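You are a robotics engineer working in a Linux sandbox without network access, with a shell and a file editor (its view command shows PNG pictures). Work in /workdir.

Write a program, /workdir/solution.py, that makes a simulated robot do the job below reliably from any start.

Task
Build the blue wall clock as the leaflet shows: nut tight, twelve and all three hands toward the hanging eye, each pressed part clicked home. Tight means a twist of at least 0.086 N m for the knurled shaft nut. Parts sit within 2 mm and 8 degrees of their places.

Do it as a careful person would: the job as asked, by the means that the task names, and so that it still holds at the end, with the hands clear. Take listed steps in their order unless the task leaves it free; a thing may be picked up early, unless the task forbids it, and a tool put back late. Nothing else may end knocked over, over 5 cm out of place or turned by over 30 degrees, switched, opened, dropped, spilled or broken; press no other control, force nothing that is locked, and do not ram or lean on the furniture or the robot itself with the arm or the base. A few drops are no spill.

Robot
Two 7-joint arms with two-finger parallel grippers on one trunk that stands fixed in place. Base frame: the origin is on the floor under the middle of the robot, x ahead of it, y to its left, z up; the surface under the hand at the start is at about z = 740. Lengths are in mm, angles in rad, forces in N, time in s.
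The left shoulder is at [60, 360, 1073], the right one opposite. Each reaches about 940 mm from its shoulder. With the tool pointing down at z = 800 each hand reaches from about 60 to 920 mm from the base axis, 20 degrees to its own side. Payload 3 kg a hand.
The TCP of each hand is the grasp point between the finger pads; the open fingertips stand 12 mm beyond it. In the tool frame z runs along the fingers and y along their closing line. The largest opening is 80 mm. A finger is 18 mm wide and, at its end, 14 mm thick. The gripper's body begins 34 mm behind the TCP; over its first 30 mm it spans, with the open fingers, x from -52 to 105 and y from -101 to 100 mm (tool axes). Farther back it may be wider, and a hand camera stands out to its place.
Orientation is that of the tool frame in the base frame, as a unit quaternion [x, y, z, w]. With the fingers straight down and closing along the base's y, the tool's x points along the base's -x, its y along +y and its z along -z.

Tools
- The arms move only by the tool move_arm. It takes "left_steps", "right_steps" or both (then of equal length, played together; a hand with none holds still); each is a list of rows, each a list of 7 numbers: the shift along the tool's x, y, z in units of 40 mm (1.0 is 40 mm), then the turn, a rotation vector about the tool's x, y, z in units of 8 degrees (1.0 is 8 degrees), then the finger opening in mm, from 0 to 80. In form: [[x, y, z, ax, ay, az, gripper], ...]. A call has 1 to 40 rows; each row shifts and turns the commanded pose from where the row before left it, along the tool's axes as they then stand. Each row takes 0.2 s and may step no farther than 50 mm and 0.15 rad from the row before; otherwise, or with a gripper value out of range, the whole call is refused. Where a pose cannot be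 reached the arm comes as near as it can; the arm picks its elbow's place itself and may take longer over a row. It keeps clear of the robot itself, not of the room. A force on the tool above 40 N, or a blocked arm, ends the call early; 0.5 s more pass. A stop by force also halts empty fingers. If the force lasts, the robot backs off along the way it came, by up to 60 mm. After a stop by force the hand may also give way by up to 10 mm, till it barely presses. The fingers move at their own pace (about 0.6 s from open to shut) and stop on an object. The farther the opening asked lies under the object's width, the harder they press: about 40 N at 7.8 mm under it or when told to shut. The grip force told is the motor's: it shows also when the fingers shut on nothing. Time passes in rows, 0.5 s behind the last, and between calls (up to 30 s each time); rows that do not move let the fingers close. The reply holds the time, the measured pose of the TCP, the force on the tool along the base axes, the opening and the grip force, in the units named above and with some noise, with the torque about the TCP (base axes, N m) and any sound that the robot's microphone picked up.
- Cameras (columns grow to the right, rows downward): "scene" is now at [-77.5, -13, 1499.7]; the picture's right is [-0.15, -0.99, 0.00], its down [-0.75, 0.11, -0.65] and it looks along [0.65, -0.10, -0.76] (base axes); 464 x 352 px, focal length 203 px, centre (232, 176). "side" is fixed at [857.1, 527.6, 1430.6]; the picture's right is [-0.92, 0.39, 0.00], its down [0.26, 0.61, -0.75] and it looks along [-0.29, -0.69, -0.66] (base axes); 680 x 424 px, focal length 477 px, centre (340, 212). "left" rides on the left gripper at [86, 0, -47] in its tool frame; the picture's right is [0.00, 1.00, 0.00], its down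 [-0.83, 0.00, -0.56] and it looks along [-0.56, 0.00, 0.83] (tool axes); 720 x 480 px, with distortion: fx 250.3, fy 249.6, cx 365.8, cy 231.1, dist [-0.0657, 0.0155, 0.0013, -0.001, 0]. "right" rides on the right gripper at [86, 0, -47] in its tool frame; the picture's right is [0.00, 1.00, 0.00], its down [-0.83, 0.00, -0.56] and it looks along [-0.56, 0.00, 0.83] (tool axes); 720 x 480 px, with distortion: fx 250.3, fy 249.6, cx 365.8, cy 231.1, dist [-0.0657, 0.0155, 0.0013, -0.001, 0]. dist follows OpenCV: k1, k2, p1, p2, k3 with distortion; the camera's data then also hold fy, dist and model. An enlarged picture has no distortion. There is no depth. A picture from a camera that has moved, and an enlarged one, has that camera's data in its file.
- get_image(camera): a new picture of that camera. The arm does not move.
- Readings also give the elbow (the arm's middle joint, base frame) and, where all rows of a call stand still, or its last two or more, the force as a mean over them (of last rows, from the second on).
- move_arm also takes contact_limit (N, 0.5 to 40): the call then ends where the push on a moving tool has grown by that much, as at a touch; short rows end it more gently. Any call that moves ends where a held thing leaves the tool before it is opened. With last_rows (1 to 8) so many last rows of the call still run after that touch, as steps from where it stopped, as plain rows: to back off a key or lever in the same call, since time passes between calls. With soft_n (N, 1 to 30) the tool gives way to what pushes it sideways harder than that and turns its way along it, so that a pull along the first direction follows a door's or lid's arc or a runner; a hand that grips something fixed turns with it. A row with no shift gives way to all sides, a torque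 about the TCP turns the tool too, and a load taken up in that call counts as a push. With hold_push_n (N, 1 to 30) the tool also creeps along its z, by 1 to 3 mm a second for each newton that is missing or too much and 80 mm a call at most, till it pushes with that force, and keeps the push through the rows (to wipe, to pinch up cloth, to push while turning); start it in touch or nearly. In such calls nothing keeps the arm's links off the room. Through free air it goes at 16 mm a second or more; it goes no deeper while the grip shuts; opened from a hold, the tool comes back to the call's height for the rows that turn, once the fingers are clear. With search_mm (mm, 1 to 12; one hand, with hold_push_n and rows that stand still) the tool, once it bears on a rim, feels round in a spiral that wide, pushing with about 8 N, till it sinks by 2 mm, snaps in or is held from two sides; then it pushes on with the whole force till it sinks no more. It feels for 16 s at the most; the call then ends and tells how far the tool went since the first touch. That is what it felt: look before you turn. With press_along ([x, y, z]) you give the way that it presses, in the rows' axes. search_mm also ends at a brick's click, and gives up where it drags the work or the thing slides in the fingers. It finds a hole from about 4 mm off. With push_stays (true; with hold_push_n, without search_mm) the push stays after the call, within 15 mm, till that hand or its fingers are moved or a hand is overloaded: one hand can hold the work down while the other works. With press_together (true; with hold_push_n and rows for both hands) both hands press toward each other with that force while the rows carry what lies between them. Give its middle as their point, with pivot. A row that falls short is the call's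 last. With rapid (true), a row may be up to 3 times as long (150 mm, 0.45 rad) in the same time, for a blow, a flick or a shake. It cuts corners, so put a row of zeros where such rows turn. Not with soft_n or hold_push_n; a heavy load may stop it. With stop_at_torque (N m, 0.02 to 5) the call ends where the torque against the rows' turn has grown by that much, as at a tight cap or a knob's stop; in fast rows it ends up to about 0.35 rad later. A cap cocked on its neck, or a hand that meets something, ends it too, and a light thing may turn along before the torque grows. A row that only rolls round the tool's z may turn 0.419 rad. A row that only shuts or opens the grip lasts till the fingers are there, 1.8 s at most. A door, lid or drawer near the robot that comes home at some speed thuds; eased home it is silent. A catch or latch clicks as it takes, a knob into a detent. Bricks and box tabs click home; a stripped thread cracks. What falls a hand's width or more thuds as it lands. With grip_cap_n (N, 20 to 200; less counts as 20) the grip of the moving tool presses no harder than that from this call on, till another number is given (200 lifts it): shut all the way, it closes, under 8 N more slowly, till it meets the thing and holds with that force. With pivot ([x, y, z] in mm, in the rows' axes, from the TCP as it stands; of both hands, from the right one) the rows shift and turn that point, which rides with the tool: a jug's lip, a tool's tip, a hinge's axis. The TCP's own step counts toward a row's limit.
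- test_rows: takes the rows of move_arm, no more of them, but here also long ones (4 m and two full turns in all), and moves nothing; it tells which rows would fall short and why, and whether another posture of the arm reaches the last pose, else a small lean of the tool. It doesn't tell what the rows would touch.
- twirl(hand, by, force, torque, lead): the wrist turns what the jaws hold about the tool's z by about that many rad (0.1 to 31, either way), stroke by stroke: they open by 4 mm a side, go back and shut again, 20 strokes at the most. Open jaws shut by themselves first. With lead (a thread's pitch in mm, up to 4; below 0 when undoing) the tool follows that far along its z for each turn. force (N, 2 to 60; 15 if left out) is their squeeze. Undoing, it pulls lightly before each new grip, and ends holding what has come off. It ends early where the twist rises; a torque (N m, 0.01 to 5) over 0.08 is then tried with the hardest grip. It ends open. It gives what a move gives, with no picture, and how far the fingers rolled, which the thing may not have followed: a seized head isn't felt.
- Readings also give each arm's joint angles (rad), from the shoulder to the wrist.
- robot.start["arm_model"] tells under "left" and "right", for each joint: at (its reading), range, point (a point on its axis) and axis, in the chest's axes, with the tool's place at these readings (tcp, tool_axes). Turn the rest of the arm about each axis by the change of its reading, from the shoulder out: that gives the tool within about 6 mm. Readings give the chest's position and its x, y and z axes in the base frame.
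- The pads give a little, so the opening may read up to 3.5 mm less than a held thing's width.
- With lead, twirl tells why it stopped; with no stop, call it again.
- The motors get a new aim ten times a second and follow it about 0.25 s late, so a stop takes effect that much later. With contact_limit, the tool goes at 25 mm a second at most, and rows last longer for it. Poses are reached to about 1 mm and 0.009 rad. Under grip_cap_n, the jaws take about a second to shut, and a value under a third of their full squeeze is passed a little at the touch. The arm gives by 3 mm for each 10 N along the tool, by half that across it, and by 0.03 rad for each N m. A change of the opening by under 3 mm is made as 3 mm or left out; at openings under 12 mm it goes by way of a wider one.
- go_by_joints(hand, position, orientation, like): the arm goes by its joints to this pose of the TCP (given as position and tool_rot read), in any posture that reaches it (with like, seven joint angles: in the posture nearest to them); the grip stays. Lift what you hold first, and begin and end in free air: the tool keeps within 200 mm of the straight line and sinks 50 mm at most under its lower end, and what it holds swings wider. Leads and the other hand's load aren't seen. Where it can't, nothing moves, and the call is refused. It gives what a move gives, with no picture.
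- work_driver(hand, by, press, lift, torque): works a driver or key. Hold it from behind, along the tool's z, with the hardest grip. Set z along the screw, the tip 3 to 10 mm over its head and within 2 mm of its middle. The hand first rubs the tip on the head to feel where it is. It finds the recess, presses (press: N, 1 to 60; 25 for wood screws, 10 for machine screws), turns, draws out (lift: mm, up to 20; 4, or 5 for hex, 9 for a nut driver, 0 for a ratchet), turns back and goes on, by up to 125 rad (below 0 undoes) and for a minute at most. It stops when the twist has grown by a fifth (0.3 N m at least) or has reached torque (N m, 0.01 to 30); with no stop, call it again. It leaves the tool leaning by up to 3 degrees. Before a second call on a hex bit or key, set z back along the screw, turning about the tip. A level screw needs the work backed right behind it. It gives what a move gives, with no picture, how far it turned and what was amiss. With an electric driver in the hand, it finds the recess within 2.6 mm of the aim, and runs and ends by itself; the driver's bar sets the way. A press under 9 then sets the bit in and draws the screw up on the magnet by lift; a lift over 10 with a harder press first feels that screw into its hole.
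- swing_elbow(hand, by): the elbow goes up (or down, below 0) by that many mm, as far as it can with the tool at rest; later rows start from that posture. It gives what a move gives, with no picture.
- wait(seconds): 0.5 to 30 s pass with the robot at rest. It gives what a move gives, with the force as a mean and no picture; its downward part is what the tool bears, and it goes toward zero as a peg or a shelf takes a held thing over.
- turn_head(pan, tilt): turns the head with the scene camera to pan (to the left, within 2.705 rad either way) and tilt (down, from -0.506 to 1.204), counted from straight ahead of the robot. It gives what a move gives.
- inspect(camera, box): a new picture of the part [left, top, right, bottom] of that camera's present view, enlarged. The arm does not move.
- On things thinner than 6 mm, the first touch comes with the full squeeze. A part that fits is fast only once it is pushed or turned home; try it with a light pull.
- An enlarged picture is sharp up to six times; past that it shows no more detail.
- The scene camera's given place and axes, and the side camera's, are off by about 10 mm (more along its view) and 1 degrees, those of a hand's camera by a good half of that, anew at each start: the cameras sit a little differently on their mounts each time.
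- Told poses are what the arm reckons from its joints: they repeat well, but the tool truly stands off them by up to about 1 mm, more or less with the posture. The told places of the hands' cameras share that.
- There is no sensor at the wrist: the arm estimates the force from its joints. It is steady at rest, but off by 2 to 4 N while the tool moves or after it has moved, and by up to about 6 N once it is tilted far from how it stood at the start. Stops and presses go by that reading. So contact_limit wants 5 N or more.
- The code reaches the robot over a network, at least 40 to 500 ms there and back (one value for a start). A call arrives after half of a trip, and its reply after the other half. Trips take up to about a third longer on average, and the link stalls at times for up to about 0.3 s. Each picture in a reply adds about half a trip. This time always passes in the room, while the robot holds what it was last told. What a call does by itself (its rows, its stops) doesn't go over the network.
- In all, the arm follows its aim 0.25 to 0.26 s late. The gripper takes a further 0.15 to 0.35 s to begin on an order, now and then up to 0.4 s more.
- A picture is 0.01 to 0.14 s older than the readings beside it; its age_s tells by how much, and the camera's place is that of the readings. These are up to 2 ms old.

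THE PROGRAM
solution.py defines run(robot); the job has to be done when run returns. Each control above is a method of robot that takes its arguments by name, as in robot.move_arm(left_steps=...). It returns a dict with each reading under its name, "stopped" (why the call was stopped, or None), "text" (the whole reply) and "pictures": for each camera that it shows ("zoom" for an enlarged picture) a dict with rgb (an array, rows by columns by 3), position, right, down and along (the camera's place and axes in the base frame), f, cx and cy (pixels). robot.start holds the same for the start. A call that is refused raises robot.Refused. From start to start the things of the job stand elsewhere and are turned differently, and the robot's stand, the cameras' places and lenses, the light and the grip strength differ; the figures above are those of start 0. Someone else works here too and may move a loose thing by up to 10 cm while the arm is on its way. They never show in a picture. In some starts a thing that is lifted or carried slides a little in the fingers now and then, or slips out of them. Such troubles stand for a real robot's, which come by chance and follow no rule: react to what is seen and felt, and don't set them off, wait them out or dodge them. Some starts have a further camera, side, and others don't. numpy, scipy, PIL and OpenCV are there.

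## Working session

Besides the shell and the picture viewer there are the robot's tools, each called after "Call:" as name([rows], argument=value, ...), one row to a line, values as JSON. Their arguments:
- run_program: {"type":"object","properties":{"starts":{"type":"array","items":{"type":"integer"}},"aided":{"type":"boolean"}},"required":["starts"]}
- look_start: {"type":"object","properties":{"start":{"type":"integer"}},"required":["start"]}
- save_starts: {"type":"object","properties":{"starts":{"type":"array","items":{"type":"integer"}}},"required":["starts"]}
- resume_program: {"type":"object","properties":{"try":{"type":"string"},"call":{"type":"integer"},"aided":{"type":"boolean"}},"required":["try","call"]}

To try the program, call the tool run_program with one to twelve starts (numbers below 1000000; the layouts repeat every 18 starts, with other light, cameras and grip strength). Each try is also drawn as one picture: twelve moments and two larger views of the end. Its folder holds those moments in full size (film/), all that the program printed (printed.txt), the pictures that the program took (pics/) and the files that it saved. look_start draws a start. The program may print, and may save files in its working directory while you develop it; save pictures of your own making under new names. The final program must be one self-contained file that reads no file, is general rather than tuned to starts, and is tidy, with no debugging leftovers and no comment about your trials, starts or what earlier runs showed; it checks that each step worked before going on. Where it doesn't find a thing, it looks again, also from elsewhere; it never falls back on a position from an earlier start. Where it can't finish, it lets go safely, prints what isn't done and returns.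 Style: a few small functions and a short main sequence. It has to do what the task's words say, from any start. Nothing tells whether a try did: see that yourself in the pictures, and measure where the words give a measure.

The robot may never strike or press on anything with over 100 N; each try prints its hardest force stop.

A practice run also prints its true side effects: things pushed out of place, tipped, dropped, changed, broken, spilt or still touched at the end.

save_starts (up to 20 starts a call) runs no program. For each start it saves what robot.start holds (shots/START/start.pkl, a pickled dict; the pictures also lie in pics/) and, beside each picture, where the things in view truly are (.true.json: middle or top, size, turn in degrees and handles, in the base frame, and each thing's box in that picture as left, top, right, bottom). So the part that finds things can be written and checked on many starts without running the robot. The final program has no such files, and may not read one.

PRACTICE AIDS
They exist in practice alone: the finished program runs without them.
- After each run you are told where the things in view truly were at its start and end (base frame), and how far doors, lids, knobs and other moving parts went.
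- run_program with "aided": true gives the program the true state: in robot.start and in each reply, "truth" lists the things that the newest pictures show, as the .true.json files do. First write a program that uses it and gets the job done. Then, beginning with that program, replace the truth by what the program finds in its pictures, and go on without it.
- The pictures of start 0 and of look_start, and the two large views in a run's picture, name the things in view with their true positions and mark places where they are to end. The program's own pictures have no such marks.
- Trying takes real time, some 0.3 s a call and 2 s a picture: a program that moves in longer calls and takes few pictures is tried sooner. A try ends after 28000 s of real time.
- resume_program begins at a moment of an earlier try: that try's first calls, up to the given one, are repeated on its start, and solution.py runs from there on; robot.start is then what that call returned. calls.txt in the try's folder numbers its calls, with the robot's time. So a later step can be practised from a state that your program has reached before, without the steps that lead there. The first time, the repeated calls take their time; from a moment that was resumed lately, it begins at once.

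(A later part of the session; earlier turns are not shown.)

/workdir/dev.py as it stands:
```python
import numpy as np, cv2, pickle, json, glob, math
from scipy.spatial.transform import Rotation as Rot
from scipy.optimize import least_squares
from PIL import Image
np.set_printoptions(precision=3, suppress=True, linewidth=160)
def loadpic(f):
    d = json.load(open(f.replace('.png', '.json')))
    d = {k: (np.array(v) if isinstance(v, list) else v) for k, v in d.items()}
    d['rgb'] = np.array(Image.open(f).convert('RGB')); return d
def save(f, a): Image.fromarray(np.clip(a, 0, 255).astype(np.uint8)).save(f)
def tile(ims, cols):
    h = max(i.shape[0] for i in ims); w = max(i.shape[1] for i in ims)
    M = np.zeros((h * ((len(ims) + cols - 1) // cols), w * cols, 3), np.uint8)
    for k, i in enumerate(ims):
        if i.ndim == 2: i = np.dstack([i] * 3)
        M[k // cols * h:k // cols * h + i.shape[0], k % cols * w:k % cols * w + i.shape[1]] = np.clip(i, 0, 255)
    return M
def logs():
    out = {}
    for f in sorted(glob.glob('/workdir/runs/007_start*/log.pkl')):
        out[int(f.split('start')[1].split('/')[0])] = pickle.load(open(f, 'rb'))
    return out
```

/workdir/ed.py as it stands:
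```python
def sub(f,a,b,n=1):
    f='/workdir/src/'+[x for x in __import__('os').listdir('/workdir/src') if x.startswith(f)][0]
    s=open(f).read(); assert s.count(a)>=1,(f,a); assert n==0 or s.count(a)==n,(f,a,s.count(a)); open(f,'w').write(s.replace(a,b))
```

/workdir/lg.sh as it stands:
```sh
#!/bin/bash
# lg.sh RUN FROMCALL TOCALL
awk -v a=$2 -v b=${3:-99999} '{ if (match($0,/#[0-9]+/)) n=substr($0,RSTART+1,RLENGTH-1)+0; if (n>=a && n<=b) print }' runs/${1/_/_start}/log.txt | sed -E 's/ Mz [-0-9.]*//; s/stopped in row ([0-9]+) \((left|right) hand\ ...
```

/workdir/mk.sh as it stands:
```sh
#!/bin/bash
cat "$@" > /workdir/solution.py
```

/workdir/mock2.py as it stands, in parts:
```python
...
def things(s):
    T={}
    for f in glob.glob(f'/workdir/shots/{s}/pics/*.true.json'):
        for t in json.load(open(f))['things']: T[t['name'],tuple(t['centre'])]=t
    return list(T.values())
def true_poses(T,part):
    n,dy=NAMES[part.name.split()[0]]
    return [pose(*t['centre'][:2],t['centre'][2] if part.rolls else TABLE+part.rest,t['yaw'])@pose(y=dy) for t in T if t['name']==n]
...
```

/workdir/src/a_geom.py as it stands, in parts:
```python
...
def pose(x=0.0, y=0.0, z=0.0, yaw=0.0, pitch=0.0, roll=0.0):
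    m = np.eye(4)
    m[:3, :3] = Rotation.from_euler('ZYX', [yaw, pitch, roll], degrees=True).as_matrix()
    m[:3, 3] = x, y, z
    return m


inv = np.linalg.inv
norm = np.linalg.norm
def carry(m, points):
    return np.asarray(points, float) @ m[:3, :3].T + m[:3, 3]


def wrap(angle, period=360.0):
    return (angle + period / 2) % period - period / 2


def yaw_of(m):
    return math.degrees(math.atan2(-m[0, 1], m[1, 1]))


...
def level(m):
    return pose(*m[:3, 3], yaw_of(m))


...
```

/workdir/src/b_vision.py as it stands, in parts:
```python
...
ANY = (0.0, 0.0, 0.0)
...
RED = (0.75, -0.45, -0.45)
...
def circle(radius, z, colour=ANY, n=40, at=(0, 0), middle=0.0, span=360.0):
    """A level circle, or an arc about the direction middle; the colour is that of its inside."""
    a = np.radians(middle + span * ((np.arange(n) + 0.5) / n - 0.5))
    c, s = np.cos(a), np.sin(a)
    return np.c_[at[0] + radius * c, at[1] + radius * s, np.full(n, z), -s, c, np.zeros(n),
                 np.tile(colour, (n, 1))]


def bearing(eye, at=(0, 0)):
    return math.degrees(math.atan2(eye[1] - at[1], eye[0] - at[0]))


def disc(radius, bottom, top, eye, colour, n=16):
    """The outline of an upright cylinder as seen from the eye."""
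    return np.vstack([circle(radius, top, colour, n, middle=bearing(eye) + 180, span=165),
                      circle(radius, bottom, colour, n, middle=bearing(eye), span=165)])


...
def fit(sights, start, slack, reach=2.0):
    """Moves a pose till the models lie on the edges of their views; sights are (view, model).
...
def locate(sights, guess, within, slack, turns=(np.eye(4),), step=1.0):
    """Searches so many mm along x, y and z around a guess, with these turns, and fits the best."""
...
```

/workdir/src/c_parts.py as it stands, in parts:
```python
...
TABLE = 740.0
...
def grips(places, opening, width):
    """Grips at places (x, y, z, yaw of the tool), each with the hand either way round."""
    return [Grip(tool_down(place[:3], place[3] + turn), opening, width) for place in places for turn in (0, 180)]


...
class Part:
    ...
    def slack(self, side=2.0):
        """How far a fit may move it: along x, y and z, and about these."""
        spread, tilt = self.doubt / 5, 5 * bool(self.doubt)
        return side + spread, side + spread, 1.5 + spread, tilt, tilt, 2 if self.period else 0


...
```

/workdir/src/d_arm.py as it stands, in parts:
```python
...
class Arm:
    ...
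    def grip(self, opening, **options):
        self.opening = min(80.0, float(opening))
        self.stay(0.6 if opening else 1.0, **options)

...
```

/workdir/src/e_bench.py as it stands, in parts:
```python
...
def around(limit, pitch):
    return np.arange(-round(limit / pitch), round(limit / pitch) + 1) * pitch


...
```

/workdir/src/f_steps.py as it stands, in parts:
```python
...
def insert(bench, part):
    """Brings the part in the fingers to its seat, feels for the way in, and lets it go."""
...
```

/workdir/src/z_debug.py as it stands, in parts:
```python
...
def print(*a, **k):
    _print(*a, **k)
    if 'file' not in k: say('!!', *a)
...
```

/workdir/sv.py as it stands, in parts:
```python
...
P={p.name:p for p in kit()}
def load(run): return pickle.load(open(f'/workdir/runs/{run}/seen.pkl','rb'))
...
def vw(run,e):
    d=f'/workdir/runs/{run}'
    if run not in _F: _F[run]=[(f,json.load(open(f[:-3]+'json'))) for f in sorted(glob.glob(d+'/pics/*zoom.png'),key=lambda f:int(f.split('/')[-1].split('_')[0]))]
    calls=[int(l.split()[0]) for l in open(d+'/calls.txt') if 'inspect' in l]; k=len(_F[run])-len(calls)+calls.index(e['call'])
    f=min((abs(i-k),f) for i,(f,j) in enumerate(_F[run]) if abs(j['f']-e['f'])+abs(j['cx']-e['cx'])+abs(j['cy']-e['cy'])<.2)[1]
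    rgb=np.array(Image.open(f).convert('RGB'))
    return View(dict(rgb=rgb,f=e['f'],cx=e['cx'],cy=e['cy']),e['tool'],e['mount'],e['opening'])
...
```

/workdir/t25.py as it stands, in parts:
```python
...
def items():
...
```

```bash
cd /workdir && grep -n "!!" runs/019_start1[012]/log.txt | cut -c1-120; n=$(grep "build_in short" runs/019_start10/log.txt | head -1 | sed -E 's/.*#([0-9]+).*/\1/'); W=170 ./lg.sh 019_10 $n $((n+16))
```

```text
runs/019_start10/log.txt:568:!! stud at 12: it has not clicked
runs/019_start10/log.txt:845:!! short hand: the fingers did not close on it
runs/019_start10/log.txt:898:!! long hand: the fingers did not close on it
runs/019_start10/log.txt:1037:!! The clock is built.
runs/019_start11/log.txt:162:!! battery: it did not go in
runs/019_start11/log.txt:183:!! battery: it did not go in
runs/019_start11/log.txt:201:!! battery: it did not go in
runs/019_start11/log.txt:992:!! The clock is built.
runs/019_start12/log.txt:75:!! movement: it is not where it was
runs/019_start12/log.txt:535:!! stud at 12: it has not clicked
runs/019_start12/log.txt:967:!! The clock is built.
see#679 check stud at 9 [709.16 119.53 772.88 | -1.9] q0.95 d[0.06 0.04 -1.26 | -0.0]
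   check z 0.24
SOUNDS stud at 9 ['snap']
==== #679 build_in short hand clock [707.36 68.47 741.24 | -91.9]
==== #679 grab short hand clock [707.36 68.47 741.24 | -91.9]
  #680 l [615.3 -178.7 834.0 | -0.8] w24.0/24 g0 F 1.9 -1.4 0.0
see#681 sight_up short hand [544.78 -178.03 761.69 | -90.7] q1.0 d[0.51 0.12 -0.23 | 0.2]
  #682 l [544.1 -178.0 798.0 | -0.7] w24.0/24 g0 F 2.8 -0.6 0.0
see#683 sight_up short hand [543.44 -177.89 761.1 | -90.7] q0.97 d[-0.12 -1.33 -0.59 | -0.0]
  #684 l [544.3 -176.9 789.1 | -0.7] w24.0/24 g0 F 0.3 -0.6 1.1
  #685 l [544.6 -178.1 787.9 | -0.7] w24.0/24 g0 F 0.7 -0.8 1.1
  #686 l [544.3 -177.9 774.7 | -0.7] w24.0/24 g0 F 1.5 0.1 1.5 contact=8
  #687 l [544.3 -177.9 774.8 | -0.7] w0.0/0 g27 F 1.6 0.1 1.1 grip_ca=200.0
  #688 l [544.3 -177.9 774.8 | -0.7] w0.0/0 g28 F 1.6 0.2 1.4
!! short hand: the fingers did not close on it
  #689 l [544.3 -177.9 774.8 | -0.7] w0.0/0 g28 F 1.6 0.1 1.3 seconds=0.6
  #690 l [544.3 -177.9 774.8 | -0.7] w0.0/0 g27 F 1.6 0.1 1.3
  #691 l [544.3 -177.9 774.8 | -0.7] w6.0/6 g0 F 1.6 0.1 1.3
  #692 l [545.1 -178.6 809.5 | -0.8] w6.0/6 g0 F 0.4 -0.8 -0.2
==== #692 grab short hand clock [707.36 68.47 741.24 | -91.9]
  #693 l [614.7 -178.8 833.2 | -0.9] w24.0/24 g0 F 0.0 -0.8 0.6
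see#694 sight_up short hand [544.76 -177.78 761.15 | -90.7] q1.0 d[-0.21 0.02 -1.08 | 0.2]
  #695 l [544.4 -177.6 798.0 | -0.9] w24.0/24 g0 F 1.7 0.4 0.9
```

```bash
cd /workdir && ./mk.sh src/[a-f]_*.py && cat lib.py | head -30; cat > tri.py <<'E'
from sv import *
def meet(sights, poses):
    rays=[(v.eye, m[:3,3]-v.eye) for (v,_),m in zip(sights,poses)]
    A=[np.eye(3)-np.outer(d,d)/(d@d) for _,d in rays]
    return np.linalg.solve(sum(A), sum(a@e for a,(e,_) in zip(A,rays)))
R=collections.defaultdict(list)
for d in sorted(glob.glob('runs/019_start*')):
    run=d.split('/')[1]; s=int(run.split('start')[1]); S=load(run); done=set(); row=[]
    for a,b in zip(S,S[1:]):
        if a['kind']==b['kind']=='sight_up' and a['name']==b['name'] and b['call']-a['call']<=2 and a['name'] not in done and a['agree']>.45 and b['tool'][2,3]<a['tool'][2,3]-5:
            p=P[a['name']]; done.add(a['name'])
            if p.name in('case',): continue
            sights=[(vw(run,e),p.edges) for e in (a,b)]
            m=a['m'].copy(); old=fit(sights,m,p.slack(),1)[0]
            m[:3,3]=meet(sights,[a['m'],b['m']]); new,q=fit(sights,m,p.slack(),1)
            z0=TABLE+p.rest
            if p.rolls: z0=min(true_poses(things(s%18),p),key=lambda t:norm((t-m)[:2,3]))[2,3]
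            R[p.name.split()[0]].append((old[2,3]-z0,m[2,3]-z0,new[2,3]-z0,q)); row.append(f'{p.name[:3]} {old[2,3]-z0:.1f}/{m[2,3]-z0:.1f}/{new[2,3]-z0:.1f}')
    print(s,*row,sep=' | ')
for n,v in R.items():
    v=np.array(v); print(n,len(v),'mean',np.median(v,0).round(2),'sd',v.std(0).round(2))
E
time python3 tri.py
```

```text
from dev import *
for _f in sorted(glob.glob('/workdir/src/[a-f]_*.py')): exec(open(_f).read())
NOM = pose(86.2, 0, -47.4); NOM[:3, :3] = Rot.from_euler('zxy', [90, 0, -34.27], degrees=True).as_matrix()
def toolof(e):
    c = e['pic']; m = np.eye(4); m[:3, :3] = Rot.from_matrix(np.c_[c['right'], c['down'], c['along']]).as_matrix() @ NOM[:3, :3].T
    m[:3, 3] = e['rep'][e['arm'] + '_position']; return m
def draw(view, m, model, crop=None, zoom=1):
    im = np.clip(view.rgb, 0, 255).astype(np.uint8).copy()
    E = placed(m, model(carry(inv(m), view.eye)))
    off, st, uv, n = view.edge_offsets(E, 3)
    x0 = y0 = 0
    if crop is not None:
        x0, y0 = np.maximum(uv.min(0) - crop, 0).astype(int); x1, y1 = (uv.max(0) + crop).astype(int); im = im[y0:y1, x0:x1]
    if im.size == 0: return np.zeros((10, 10, 3), np.uint8)
    if zoom > 20: zoom = zoom / max(im.shape[:2])
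    im = cv2.resize(im, None, fx=zoom, fy=zoom, interpolation=cv2.INTER_CUBIC)
    for p, o, s in zip(uv, off, st):
        q = (p - [x0, y0] + .5) * zoom - .5
        cv2.circle(im, tuple(np.round(q * 8).astype(int)), 8, (0, 255, 0) if s > .3 and abs(o) < 1.5 else (255, 0, 255), -1, cv2.LINE_AA, 3)
    return im
def fitparams(items, mk, p0, free, reaches=(8, 4, 3), pfree=(0, 1, 5), show=True, gauge=False):
    """items: list of (pose, [(view, extra)]) ; mk(p, extra)->model; optimise named params and poses"""
    p = dict(p0); poses = [m.copy() for m, _ in items]; k = len(pfree)
    def unpack(x):
        q = dict(p); q.update(zip(free, x)); ms = []
        for i, m in enumerate(poses):
            d = np.zeros(6); d[list(pfree)] = x[len(free) + k * i:len(free) + k * i + k]
            mm = m.copy(); mm[:3, 3] += d[:3]; mm[:3, :3] = Rot.from_rotvec(np.radians(d[3:])).as_matrix() @ m[:3, :3]; ms.append(mm)
        return q, ms
    for reach in reaches:
1 | bra 1.2/1.5/1.2 | rub 0.5/0.5/0.5 | nut 0.9/0.5/0.6 | stu 0.1/0.1/0.1 | stu 0.5/0.4/0.5 | sho 0.2/0.2/0.2 | stu 0.3/0.3/0.3 | lon -0.0/-0.0/-0.0 | stu 0.5/0.5/0.5 | swe -0.2/-0.2/-0.2 | bez -1.1/3.2/0.9
10 | mov -0.7/-1.3/-1.0 | bat 0.8/0.9/0.8 | rub 1.1/1.3/1.1 | dia -0.0/0.2/0.2 | bra 0.2/1.6/1.7 | nut 0.6/0.5/0.6 | stu 0.2/0.2/0.2 | stu -0.1/-0.4/-0.3 | stu 0.6/0.1/0.3 | stu 0.2/0.3/0.2 | sho 2.4/-0.2/-0.1 | lon 0.8/0.6/0.8 | swe 0.3/-0.4/-0.4 | bez -1.3/-1.6/-1.3
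11 | mov -0.6/0.1/0.0 | bat -1.5/-0.5/-0.7 | rub 0.7/0.8/0.7 | dia 0.1/0.4/0.3 | bra -1.5/0.7/0.6 | nut 0.7/0.4/0.7 | stu 1.0/1.0/1.0 | stu 0.1/0.2/0.1 | stu 0.7/0.7/0.7 | stu 0.5/0.5/0.5 | sho -0.3/-0.5/-0.3 | lon -0.1/-0.1/-0.1 | swe 0.2/-0.0/0.2 | bez 0.2/0.7/0.2
12 | mov -0.7/-0.6/-0.7 | bat -1.4/-0.5/-1.2 | rub -0.0/0.0/-0.0 | dia -0.3/-0.3/-0.3 | bra 1.0/1.8/1.6 | nut 0.9/0.5/0.6 | stu -0.0/-0.1/-0.0 | stu 0.3/0.3/0.3 | stu 0.5/0.5/0.5 | stu -0.4/-0.4/-0.4 | sho -0.2/-0.3/-0.2 | lon -0.3/-0.2/-0.3 | swe -0.0/-0.2/-0.1 | bez -0.1/0.1/-0.1
14 | mov -0.1/-0.1/-0.1 | bat -0.3/-0.6/-0.2
15 | mov -0.4/-0.4/-0.4 | bat 0.5/0.8/0.8 | rub 0.9/1.1/0.9 | dia -0.4/-0.5/-0.4 | bra -1.6/1.3/1.2
2 | mov -0.5/-0.4/-0.5 | bat -1.8/-0.2/-0.1 | rub 0.5/0.7/0.5 | dia -0.9/-0.8/-0.9 | bra 0.8/1.3/0.8
3 | bra 1.0/1.2/1.0 | rub 0.4/0.5/0.4 | nut 0.2/-0.0/0.2 | stu 0.4/0.4/0.4 | stu 0.4/0.4/0.4 | sho 0.4/0.4/0.4 | stu 0.5/0.5/0.5 | lon -0.0/0.3/0.5 | stu 0.7/0.6/0.7 | swe -0.3/-0.3/-0.4 | bez -1.0/0.1/-0.5
6 | mov -0.3/-0.3/-0.3 | bat -2.2/0.4/0.7 | rub 0.6/0.7/0.6 | dia -0.2/-0.6/-0.2 | bra 0.4/0.4/0.4
7 | bra 0.6/1.2/1.0 | stu 0.4/0.5/0.4 | stu 0.5/0.8/0.7 | sho 0.3/0.2/0.3 | stu -0.0/-0.1/-0.0 | lon -0.2/-0.2/-0.2 | stu 0.3/0.3/0.3 | swe 0.1/0.1/0.1 | bez -0.6/0.0/-0.5
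8 | bra 1.1/1.8/1.5 | rub 0.7/0.8/0.6 | nut 0.9/0.7/0.9 | stu 0.7/0.7/0.7 | stu 0.7/0.7/0.7 | sho 0.1/0.1/0.1 | bez 0.1/1.5/0.7
9 | bra 1.4/1.6/1.3 | rub 0.8/0.9/0.8 | nut 0.8/0.5/0.7 | stu 0.5/0.5/0.5 | stu 0.6/1.2/0.9 | sho 0.3/-0.1/-0.0 | stu 0.9/0.9/0.9 | lon 0.2/0.4/0.3 | stu 0.6/0.6/0.6 | swe 0.4/0.4/0.4 | bez -0.9/0.5/0.4
brass 11 mean [0.77 1.28 1.17 0.62] sd [0.97 0.42 0.39 0.13]
rubber 10 mean [0.62 0.72 0.62 0.74] sd [0.28 0.33 0.28 0.07]
nut 7 mean [0.83 0.5  0.62 0.69] sd [0.21 0.22 0.18 0.09]
stud 30 mean [0.47 0.45 0.45 0.9 ] sd [0.3  0.36 0.32 0.14]
short 8 mean [ 0.27 -0.02  0.02  0.74] sd [0.79 0.29 0.22 0.09]
long 7 mean [-0.03 -0.05 -0.03  0.65] sd [0.33 0.32 0.37 0.19]
sweep 7 mean [ 0.12 -0.15 -0.09  0.85] sd [0.24 0.25 0.28 0.1 ]
bezel 8 mean [-0.72  0.34  0.04  0.6 ] sd [0.52 1.3  0.68 0.09]
movement 7 mean [-0.47 -0.36 -0.43  0.68] sd [0.21 0.41 0.34 0.11]
battery 7 mean [-1.37 -0.22 -0.13  0.66] sd [1.1  0.61 0.74 0.13]
dial 6 mean [-0.25 -0.42 -0.25  0.92] sd [0.33 0.45 0.41 0.06]
real	0m13.522s
user	0m8.835s
sys	0m0.529s
```

```bash
cd /workdir && cat > /tmp/c.py <<'E'
import sys; sys.path.insert(0,'/workdir')
from sv import *
out=[]
for s in (10,12,9,15):
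    run=f'019_start{s}'; S=load(run)
    es=[e for e in S if e['name']=='brass washer' and e['kind'] in('sight_up','hand')][:3]
    out.append(f"019_{s}:"+','.join(str(e['call']) for e in es))
print(*out)
E
python3 sh.py 400 4 $(python3 /tmp/c.py)
```

```text
(no output)
```

View /tmp/a.png

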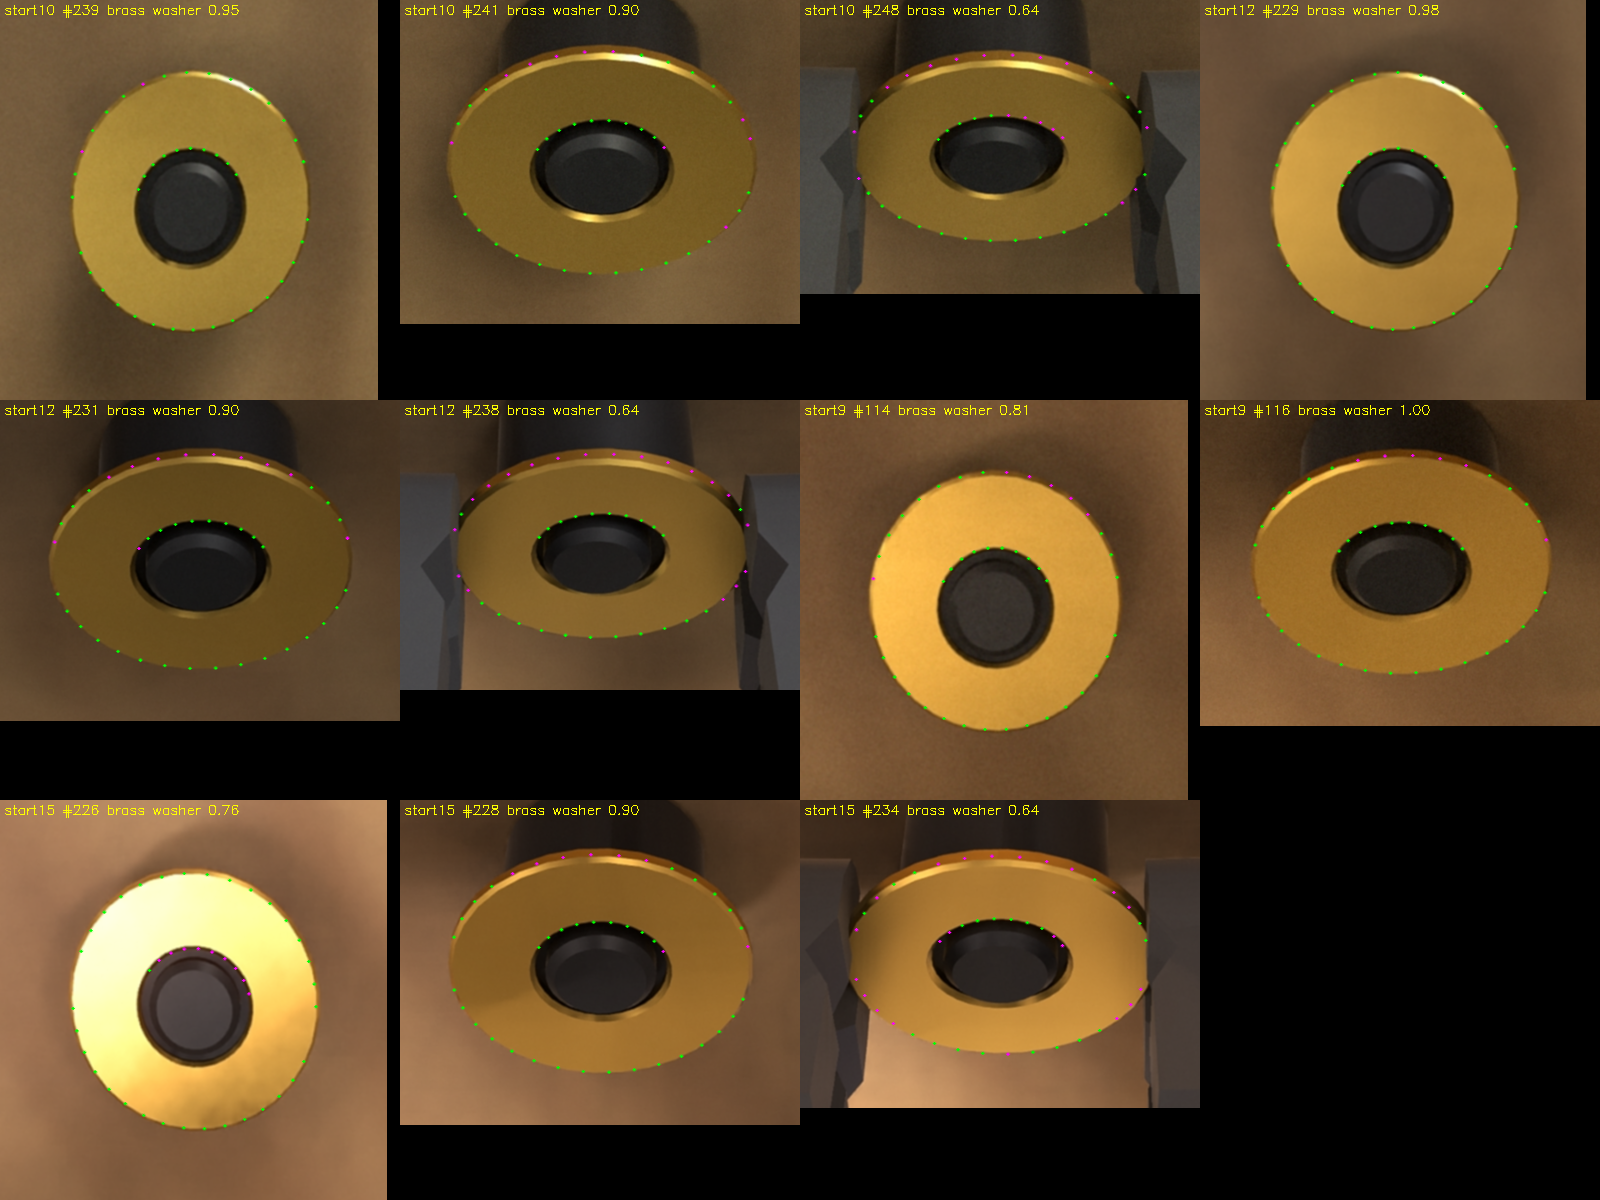

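```bash
cd /workdir && cat > fitb.py <<'E'
from sv import *
def meet(sights, poses):
    rays=[(v.eye, m[:3,3]-v.eye) for (v,_),m in zip(sights,poses)]
    A=[np.eye(3)-np.outer(d,d)/(d@d) for _,d in rays]
    return np.linalg.solve(sum(A), sum(a@e for a,(e,_) in zip(A,rays)))
def data(name):
    D=[]
    for d in sorted(glob.glob('runs/019_start*')):
        run=d.split('/')[1]; S=load(run)
        for a,b,c in zip(S,S[1:],S[2:]):
            if a['kind']==b['kind']=='sight_up' and a['name']==b['name']==name and b['call']-a['call']<=2 and a['agree']>.45:
                vs=[vw(run,a),vw(run,b)]; m=a['m'].copy(); m[:3,3]=meet([(v,0) for v in vs],[a['m'],b['m']])
                D.append((vs,m,(vw(run,c),c['m']) if c['kind']=='hand' else None)); break
    return D
def score(D,model):
    r=[]
    for vs,m,h in D:
        f,q=fit([(v,model) for v in vs],m,(2,2,2,0,0,0),1)
        qh=fit([(h[0],model)],h[1],(.1,2,1.5,.4,.4,0),1.5)[1] if h else np.nan
        r.append((q,qh,f[2,3]-759))
    r=np.array(r); return np.nanmean(r,0).round(2), r[:,2].std().round(2)
if __name__=='__main__':
    D=data('brass washer'); res=[]
    for R,T,r in itertools.product((9.8,9.9,10.0),(0.8,1.0,1.2,1.4),(4.5,4.6,4.7)):
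        model=lambda eye: np.vstack([disc(R,0,T,eye,ANY),circle(r,T,ANY,10,middle=bearing(eye),span=140)])
        res.append((score(D,model),R,T,r))
    for x in sorted(res,key=lambda x:-x[0][0][:2].sum())[:8]: print(x)
E
time python3 fitb.py
```

```text
((array([0.78, 0.88, 0.75]), np.float64(0.47)), 9.8, 1.2, 4.6)
((array([0.78, 0.8 , 0.78]), np.float64(0.46)), 9.8, 1.2, 4.5)
((array([0.73, 0.85, 0.81]), np.float64(0.44)), 9.9, 1.0, 4.5)
((array([0.76, 0.81, 0.97]), np.float64(0.4)), 9.8, 1.0, 4.5)
((array([0.66, 0.91, 0.67]), np.float64(0.49)), 9.9, 1.2, 4.7)
((array([0.71, 0.86, 0.7 ]), np.float64(0.52)), 9.8, 1.2, 4.7)
((array([0.73, 0.84, 0.81]), np.float64(0.41)), 9.9, 1.0, 4.6)
((array([0.7 , 0.86, 0.58]), np.float64(0.56)), 9.8, 1.4, 4.7)
real	0m9.409s
user	0m8.828s
sys	0m0.130s
```

```bash
cd /workdir && cat > fitb2.py <<'E'
from fitb import *
D=data('brass washer'); res=[]
for R,R2,T,r,sp,col in itertools.product((9.6,9.7,9.8),(9.6,9.8,9.9),(1.1,1.3),(4.6,4.7),(150,),(ANY,)):
    model=lambda eye: np.vstack([circle(R,T,ANY,16,middle=bearing(eye)+180,span=sp),circle(R2,0,ANY,16,middle=bearing(eye),span=sp),circle(r,T,col,10,middle=bearing(eye),span=140)])
    res.append((score(D,model),R,R2,T,r))
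for x in sorted(res,key=lambda x:-x[0][0][:2].sum())[:6]: print(x)
D=data('rubber washer'); res=[]
for R,T,r in itertools.product((10.7,10.8,10.9,11.0),(1.7,1.9,2.1),(4.55,4.7)):
    model=lambda eye: np.vstack([disc(R,0,T,eye,RED),circle(r,T,tuple(-np.array(RED)),10,middle=bearing(eye),span=140)])
    res.append((score(D,model),R,T,r))
for x in sorted(res,key=lambda x:-x[0][0][:2].sum())[:6]: print(x)
E
time python3 fitb2.py; n=$(grep "build_in bezel" runs/019_start11/log.txt | head -1 | sed -E 's/.*#([0-9]+).*/\1/'); W=150 ./lg.sh 019_11 $((n+14)) $((n+44))
```

```text
((array([0.8 , 0.9 , 0.79]), np.float64(0.43)), 9.8, 9.9, 1.1, 4.6)
((array([0.77, 0.91, 0.67]), np.float64(0.48)), 9.7, 9.9, 1.3, 4.7)
((array([0.75, 0.92, 0.71]), np.float64(0.53)), 9.7, 9.8, 1.3, 4.7)
((array([0.77, 0.89, 0.69]), np.float64(0.5)), 9.8, 9.8, 1.3, 4.6)
((array([0.74, 0.91, 0.74]), np.float64(0.51)), 9.6, 9.9, 1.3, 4.7)
((array([0.76, 0.88, 0.79]), np.float64(0.48)), 9.7, 9.8, 1.3, 4.6)
((array([0.77, 0.91, 0.7 ]), np.float64(0.32)), 10.9, 1.7, 4.55)
((array([0.77, 0.89, 0.61]), np.float64(0.28)), 11.0, 1.7, 4.55)
((array([0.78, 0.86, 0.8 ]), np.float64(0.31)), 10.9, 1.7, 4.7)
((array([0.77, 0.86, 0.59]), np.float64(0.33)), 10.9, 1.9, 4.7)
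((array([0.69, 0.89, 0.69]), np.float64(0.33)), 10.8, 1.9, 4.7)
((array([0.71, 0.85, 0.64]), np.float64(0.31)), 11.0, 1.7, 4.7)
see#757 see_clock dial [683.82 58.74 765.97 | -86.2] q0.74 d[-0.34 -0.44 -0.4 | 0.0]
hand#758 bezel [77.16 -0.34 -14.76 | -179.9 -0.1 -0.7] q0.63 was [77.27 -0.01 -14.14 | -179.7] free [-77.18  -0.35  14.77]
  #759 r [688.1 -18.2 809.9 | 93.9] w7.6/0 g42 F 0.5 1.5 0.0
hand#760 bezel [77.31 -0.41 -14.89 | -179.9 -0.0 -0.6] q0.61 was [77.16 -0.34 -14.76 | -179.9 -0.1 -0.7] free [-77.33  -0.41  14.89]
  #761 r [689.0 -18.3 805.3 | 93.4] w7.6/0 g41 F -0.6 1.2 1.8
  #762 r [688.0 -18.6 805.1 | 93.4] w7.6/0 g40 F -0.1 1.0 1.8
   off after settle [0.06 -0.01 15.48 | -0.3 0.3 -0.6]
  #763 r [688.8 -18.2 791.8 | 93.5 -0.5 -0.0] w7.6/0 g41 F -0.4 0.0 4.1 contact=6 | stopped in row 11 (right hand): the force on the tool changed by a
   off after lower [-0.33 0.7 2.4 | -0.2 0.4 -0.6]
  #764 r [688.3 -18.3 791.8 | 93.4] w7.6/0 g40 F 0.0 0.0 3.5
  #765 r [688.3 -18.3 791.5 | 93.4] w13.6/14 g0 F 0.3 1.0 2.8
  #766 r [688.1 -18.9 826.8 | 93.4] w13.6/14 g0 F 0.1 -0.4 1.9
==== #766 fasten bezel clock [683.82 58.74 740.27 | -86.2]
==== #766 check bezel clock [683.82 58.74 740.27 | -86.2]
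see#767 see_clock dial [681.63 62.49 766.25 | -90.6] q0.27 d[-3.88 -1.94 0.29 | -4.4]
  #768 r [681.6 102.2 879.1 | 93.4] w13.6/14 g0 F -0.1 0.1 1.6
see#769 see_clock dial [683.76 59.36 765.84 | -86.2] q0.7 d[-0.61 -0.02 -0.12 | 0.0]
see#770 check bezel [683.64 60.3 776.83 | -86.4] q0.81 d[-0.95 -0.06 -0.72 | -0.3]
   check z 1.78
==== #770 push_home bezel clock [683.76 59.36 740.14 | -86.2]
  #771 r [420.4 -520.1 1081.1 | 0.1] w13.6/14 g0 F -0.5 0.3 2.4
  #772 l [727.0 61.1 877.2 | 3.8] w59.6/60 g0 F -0.4 2.6 -0.3
see#773 see_clock dial [685.1 58.42 765.73 | -86.0] q0.65 d[1.02 1.27 -0.11 | 0.2]
  #774 l [685.1 59.4 825.0 | 3.8] w59.6/60 g0 F 1.9 2.1 -0.2
  #775 l [685.2 58.8 815.3 | 3.8] w59.6/60 g0 F 0.2 2.9 2.6
  #776 l [684.9 59.1 813.0 | 3.8] w59.6/60 g0 F 0.7 2.7 1.5
  #777 l [685.0 57.8 813.1 | 3.8] w59.6/60 g0 F 0.6 2.8 0.9
  #778 l [685.6 58.0 802.5 | 3.8] w59.6/60 g0 F -0.3 1.9 1.2 contact=6 | stopped in row 10 (left hand): the force on the tool changed by as much as wa
   tips after lower [0.5 0.51 15.57 | 89.8]
  #779 l [685.2 58.1 802.4 | 3.8] w59.6/60 g0 F 0.2 1.9 3.2
  #780 l [685.4 58.2 802.2 | 3.8 -0.5 -0.2] w59.6/60 g0 F -0.8 1.1 8.6
  #781 l [685.5 58.2 802.2 | 3.8 -0.5 -0.2] w59.6/60 g0 F -2.0 1.6 11.7
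  #782 l [685.5 58.1 802.1 | 3.8 -0.5 -0.2] w59.6/60 g0 F -1.2 1.7 14.9
  #783 l [685.5 58.2 801.8 | 3.8] w59.6/60 g0 F -2.4 1.1 17.7
  #784 l [685.3 57.7 801.3 | 3.8 -0.6 -0.2] w59.6/60 g0 F -1.8 0.9 19.9  | heard: snap
   tips after press [0.79 0.27 14.37 | 89.8 -0.6 -0.2]
  #785 l [685.3 57.7 801.3 | 3.8 -0.6 -0.2] w59.6/60 g0 F -1.8 1.0 20.0
  #786 l [685.2 57.8 801.4 | 3.7 -0.6 -0.2] w59.3/60 g0 F 3.2 -0.8 10.1
  #787 l [684.8 58.2 801.5 | 3.6 -0.5 -0.1] w59.1/60 g0 F 1.6 -0.6 6.0
real	0m15.082s
user	0m13.968s
sys	0m0.261s
```

```bash
cd /workdir && cat > cmp2.py <<'E'
from sv import *
R=collections.defaultdict(list)
for s in (10,11,12,2,15,6):
    run=f'019_start{s}'; S=load(run)
    for a,h,b in zip(S,S[1:],S[2:]):
        if a['kind']==b['kind']=='see_clock' and h['kind']=='hand' and b['agree']>.35:
            p=P[a['name']]; sights=[(vw(run,e),p.edges) for e in (a,b)]
            j=fit(sights,b['m'],p.slack(),1)[0]
            g=b['m'].copy(); g[:3,3]=j[:3,3]+[2,-1.5,0]; g[2,3]=TABLE+(25.9 if p.name=='dial' else 4.3 if p.name=='movement' else 0)
            one,q=locate(sights[1:],g,(4,4,0),p.slack(),step=1.0)
            R[h['name'].split()[0]].append((norm((one-j)[:2,3]),(one-j)[2,3],abs(wrap(yaw_of(one)-yaw_of(j))),q))
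for n,v in R.items():
    v=np.array(v); print(n,len(v),'xy',np.sort(v[:,0]).round(2),'z',np.abs(v[:,1]).max().round(2),'yaw',v[:,2].max().round(2),'q',v[:,3].min().round(2))
E
python3 cmp2.py; grep -h "off after lower" -A2 runs/019_start1[012]/log.txt | grep -c search
```

```text
movement 12 xy [0.01 0.02 0.02 0.05 0.06 0.07 0.11 0.12 0.16 0.17 0.24 0.27] z 0.18 yaw 0.26 q 0.49
battery 21 xy [0.   0.   0.01 0.02 0.02 0.03 0.06 0.08 0.08 0.16 0.19 0.19 0.24 0.3  0.32 0.37 0.37 0.58 0.66 0.98 1.64] z 1.09 yaw 0.59 q 0.68
rubber 12 xy [0.03 0.09 0.09 0.1  0.16 0.19 0.2  0.21 0.37 0.43 0.5  0.82] z 0.65 yaw 0.27 q 0.67
brass 8 xy [0.01 0.01 0.06 0.15 0.23 0.31 0.44 0.6 ] z 0.29 yaw 0.17 q 0.73
nut 6 xy [0.01 0.04 0.11 0.15 0.57 0.87] z 0.29 yaw 0.16 q 0.79
stud 24 xy [0.01 0.03 0.04 0.06 0.07 0.07 0.09 0.09 0.09 0.11 0.12 0.12 0.14 0.16 0.19 0.2  0.25 0.25 0.35 0.39 0.67 0.93 1.09 2.64] z 0.84 yaw 1.32 q 0.36
short 6 xy [0.03 0.1  0.16 0.34 0.36 0.65] z 0.25 yaw 0.27 q 0.45
long 6 xy [0.06 0.1  0.15 0.28 0.3  0.64] z 0.38 yaw 0.34 q 0.43
sweep 6 xy [0.01 0.02 0.08 0.09 0.21 0.59] z 0.2 yaw 0.12 q 0.62
13
```

```bash
cd /workdir && cp -r src src_019
cat > /tmp/e.py <<'E'
import sys; sys.path.insert(0,'/workdir')
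from ed import sub
sub('c_m', "disc(11, 0, 1.7, eye, RED)", "disc(10.9, 0, 1.7, eye, RED)")
sub('c_m', "disc(9.95, 0, 0.6, eye, ANY), circle(4.6, 0.6, ANY", "disc(9.85, 0, 1.2, eye, ANY), circle(4.6, 1.2, ANY")
sub('a_', '''def tool_down(''', '''def leans(*angles):
    """Turns that lean a thing by these angles, in eight directions."""
    return [pose(yaw=way) @ pose(yaw=0, pitch=angle) @ pose(yaw=-way) for angle in angles for way in range(0, 360, 45)]


def tool_down('''.replace('yaw=0, ', ''))
sub('b_v', '''def locate(''', '''def meet(eyes, points):
    """Where the lines of sight from some eyes through some points meet."""
    across = [np.eye(3) - np.outer(ray, ray) / (ray @ ray) for ray in np.subtract(points, eyes)]
    return np.linalg.solve(sum(across), sum(a @ eye for a, eye in zip(across, eyes)))


def locate(''')
# parts
sub('c_p', '''    clicks: bool = True
    rolls: bool = False
    doubt: float = 0.0      # it may lie so much higher or lower than thought, and then also aslant
    pose: np.ndarray = None
''', '''    clicks: int = 1
    rolls: bool = False
    lies: tuple = tuple(leans(14))  # how else than level it may come to lie
    doubt: float = 0.0      # it may lie so much higher or lower than thought, and then also aslant
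    view: View = None       # the picture that it was found in
    pose: np.ndarray = None
''')
sub('c_p', '''    ring = dict(rest=19, period=0, clicks=False)
    washer = dict(ring, top=1, rim=4.5, squeeze=20)
''', '''    ring = dict(rest=19.5, period=0, clicks=0, lies=leans(18, 36))
    washer = dict(ring, top=1, rim=9, squeeze=20)
    slants = [end @ pose(pitch=slant) for end in (pose(), pose(-16.1, yaw=180)) for slant in range(-30, 31, 10)]
''')
sub('c_p', '''margin=30, rolls=True,
             doubt=6),''', '''margin=30, rolls=True,
             lies=slants, doubt=6),''')
sub('c_p', "grips([(0, 0, 10, 0)], 30, 20.7)", "grips([(0, 0, 6.5, 0)], 30, 20.7)")
sub('c_p', "grips([(0, 0, 10, 0)], 30, 18.6)", "grips([(0, 0, 6.5, 0)], 30, 18.6)")
sub('c_p', "push=((0, 0, 0.6), 11)", "push=((0, 0, 1.2), 11)")
sub('c_p', "margin=66, clicks=False)", "margin=66, clicks=0)")
sub('c_p', "grips([(0, 0, 13.5, 0)], 28, 16.3)", "grips([(0, 0, 10, 0)], 28, 16.3)")
sub('c_p', "grips([(0, -4.5, 8.2, 90)], 22, 8.9)", "grips([(0, -4.5, 6.3, 90)], 22, 8.9)")
sub('c_p', "hover=8, rim=3,", "hover=8, rim=3.3,")
sub('c_p', "period=180, margin=84)", "period=180, margin=84, clicks=2)")
sub('c_p', '''    def slack(self''', '''    def grip_at(self, m, grip):
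        """The tool's pose for a grip; a small round part is taken upright even if it leans."""
        return (m if self.period else level(m)) @ grip.pose

    def variants(self, m, eye, depth, pitch):
        """How it may lie otherwise than at a pose: higher or lower along a line of sight, or aslant."""
        ray = carry(inv(m), eye) / (eye[2] - m[2, 3])
        lies = [pose()] + [inv(m) @ level(m) @ lie for lie in (pose(), *self.lies) if self.doubt]
        return [pose(*rise * ray) @ lie for rise in around(depth, pitch) if m[2, 3] + rise > TABLE - 5 for lie in lies]

    def slack(self''')
sub('e_', '''def around(limit, pitch):
    return np.arange(-round(limit / pitch), round(limit / pitch) + 1) * pitch


''', '')
sub('a_', '''def yaw_of(m):''', '''def around(limit, pitch):
    return np.arange(-round(limit / pitch), round(limit / pitch) + 1) * pitch


def yaw_of(m):''')
sub('b_v', '''    axes = [np.arange(-round(w / step), round(w / step) + 1) * step for w in within]
    shifts = np.array(list(itertools.product(*axes)))
''', '''    shifts = np.array(list(itertools.product(*(around(limit, step) for limit in within))))
''')
sub('b_w', "np.meshgrid(*[np.arange(-(half // pitch), half // pitch + 1) * pitch] * 2)", "np.meshgrid(*[around(half, pitch)] * 2)")
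E
python3 /tmp/e.py; grep -n "seat=pose(z=FACE + 0.2)\|check z" src/c_parts.py; grep -h -B3 "check z" runs/019_start1[012]/log.txt | grep -A3 "==== .*check" | grep "====\|check z" | sed -E 's/clock.*//' | paste - - | awk '{print $4,$5,$6,$NF}' | sort | awk '{k=$1" "$2; a[k]=a[k]" "$NF} END{for(k in a)print k,a[k]}' | sort; grep -h "off after lower" runs/019_start1[012]/log.txt | awk '{printf "%s ", $6} END{print ""}'
```

```text
100:             seat=pose(z=FACE + 0.2), hover=18, push=((0, 0, 1.2), 11), **washer),
battery check  0.65 1.46 1.60 6.52 7.58 9.63
bezel check  -0.44 0.43 0.59
brass washer  -0.44 -0.83 -1.12
dial check  -0.02 -0.27 0.10
long hand  -0.02 0.63 0.69
movement check  -0.14 -0.22 0.12 1.16 1.66 2.07
nut check  0.21 1.57 1.57 4.81 5.54 6.11
rubber washer  -0.24 -0.30 0.05
short hand  -0.90 0.91 1.06
stud at  -0.22 0.40 0.74 0.81 0.91 1.39 1.68 2.70 0.65 0.69 1.10 1.89 2.13 2.54
sweep hand  -0.57 0.10 1.07
4.50 12.16 11.08 6.43 7.37 4.94 1.22 -0.41 0.13 -0.36 0.37 1.58 15.57 17.05 15.96 10.97 9.97 -0.69 3.75 5.42 3.82 1.89 3.94 4.01 2.40 1.24 14.69 2.09 -1.26 4.88 4.35 1.53 0.38 -0.10 -0.26 2.96 
```

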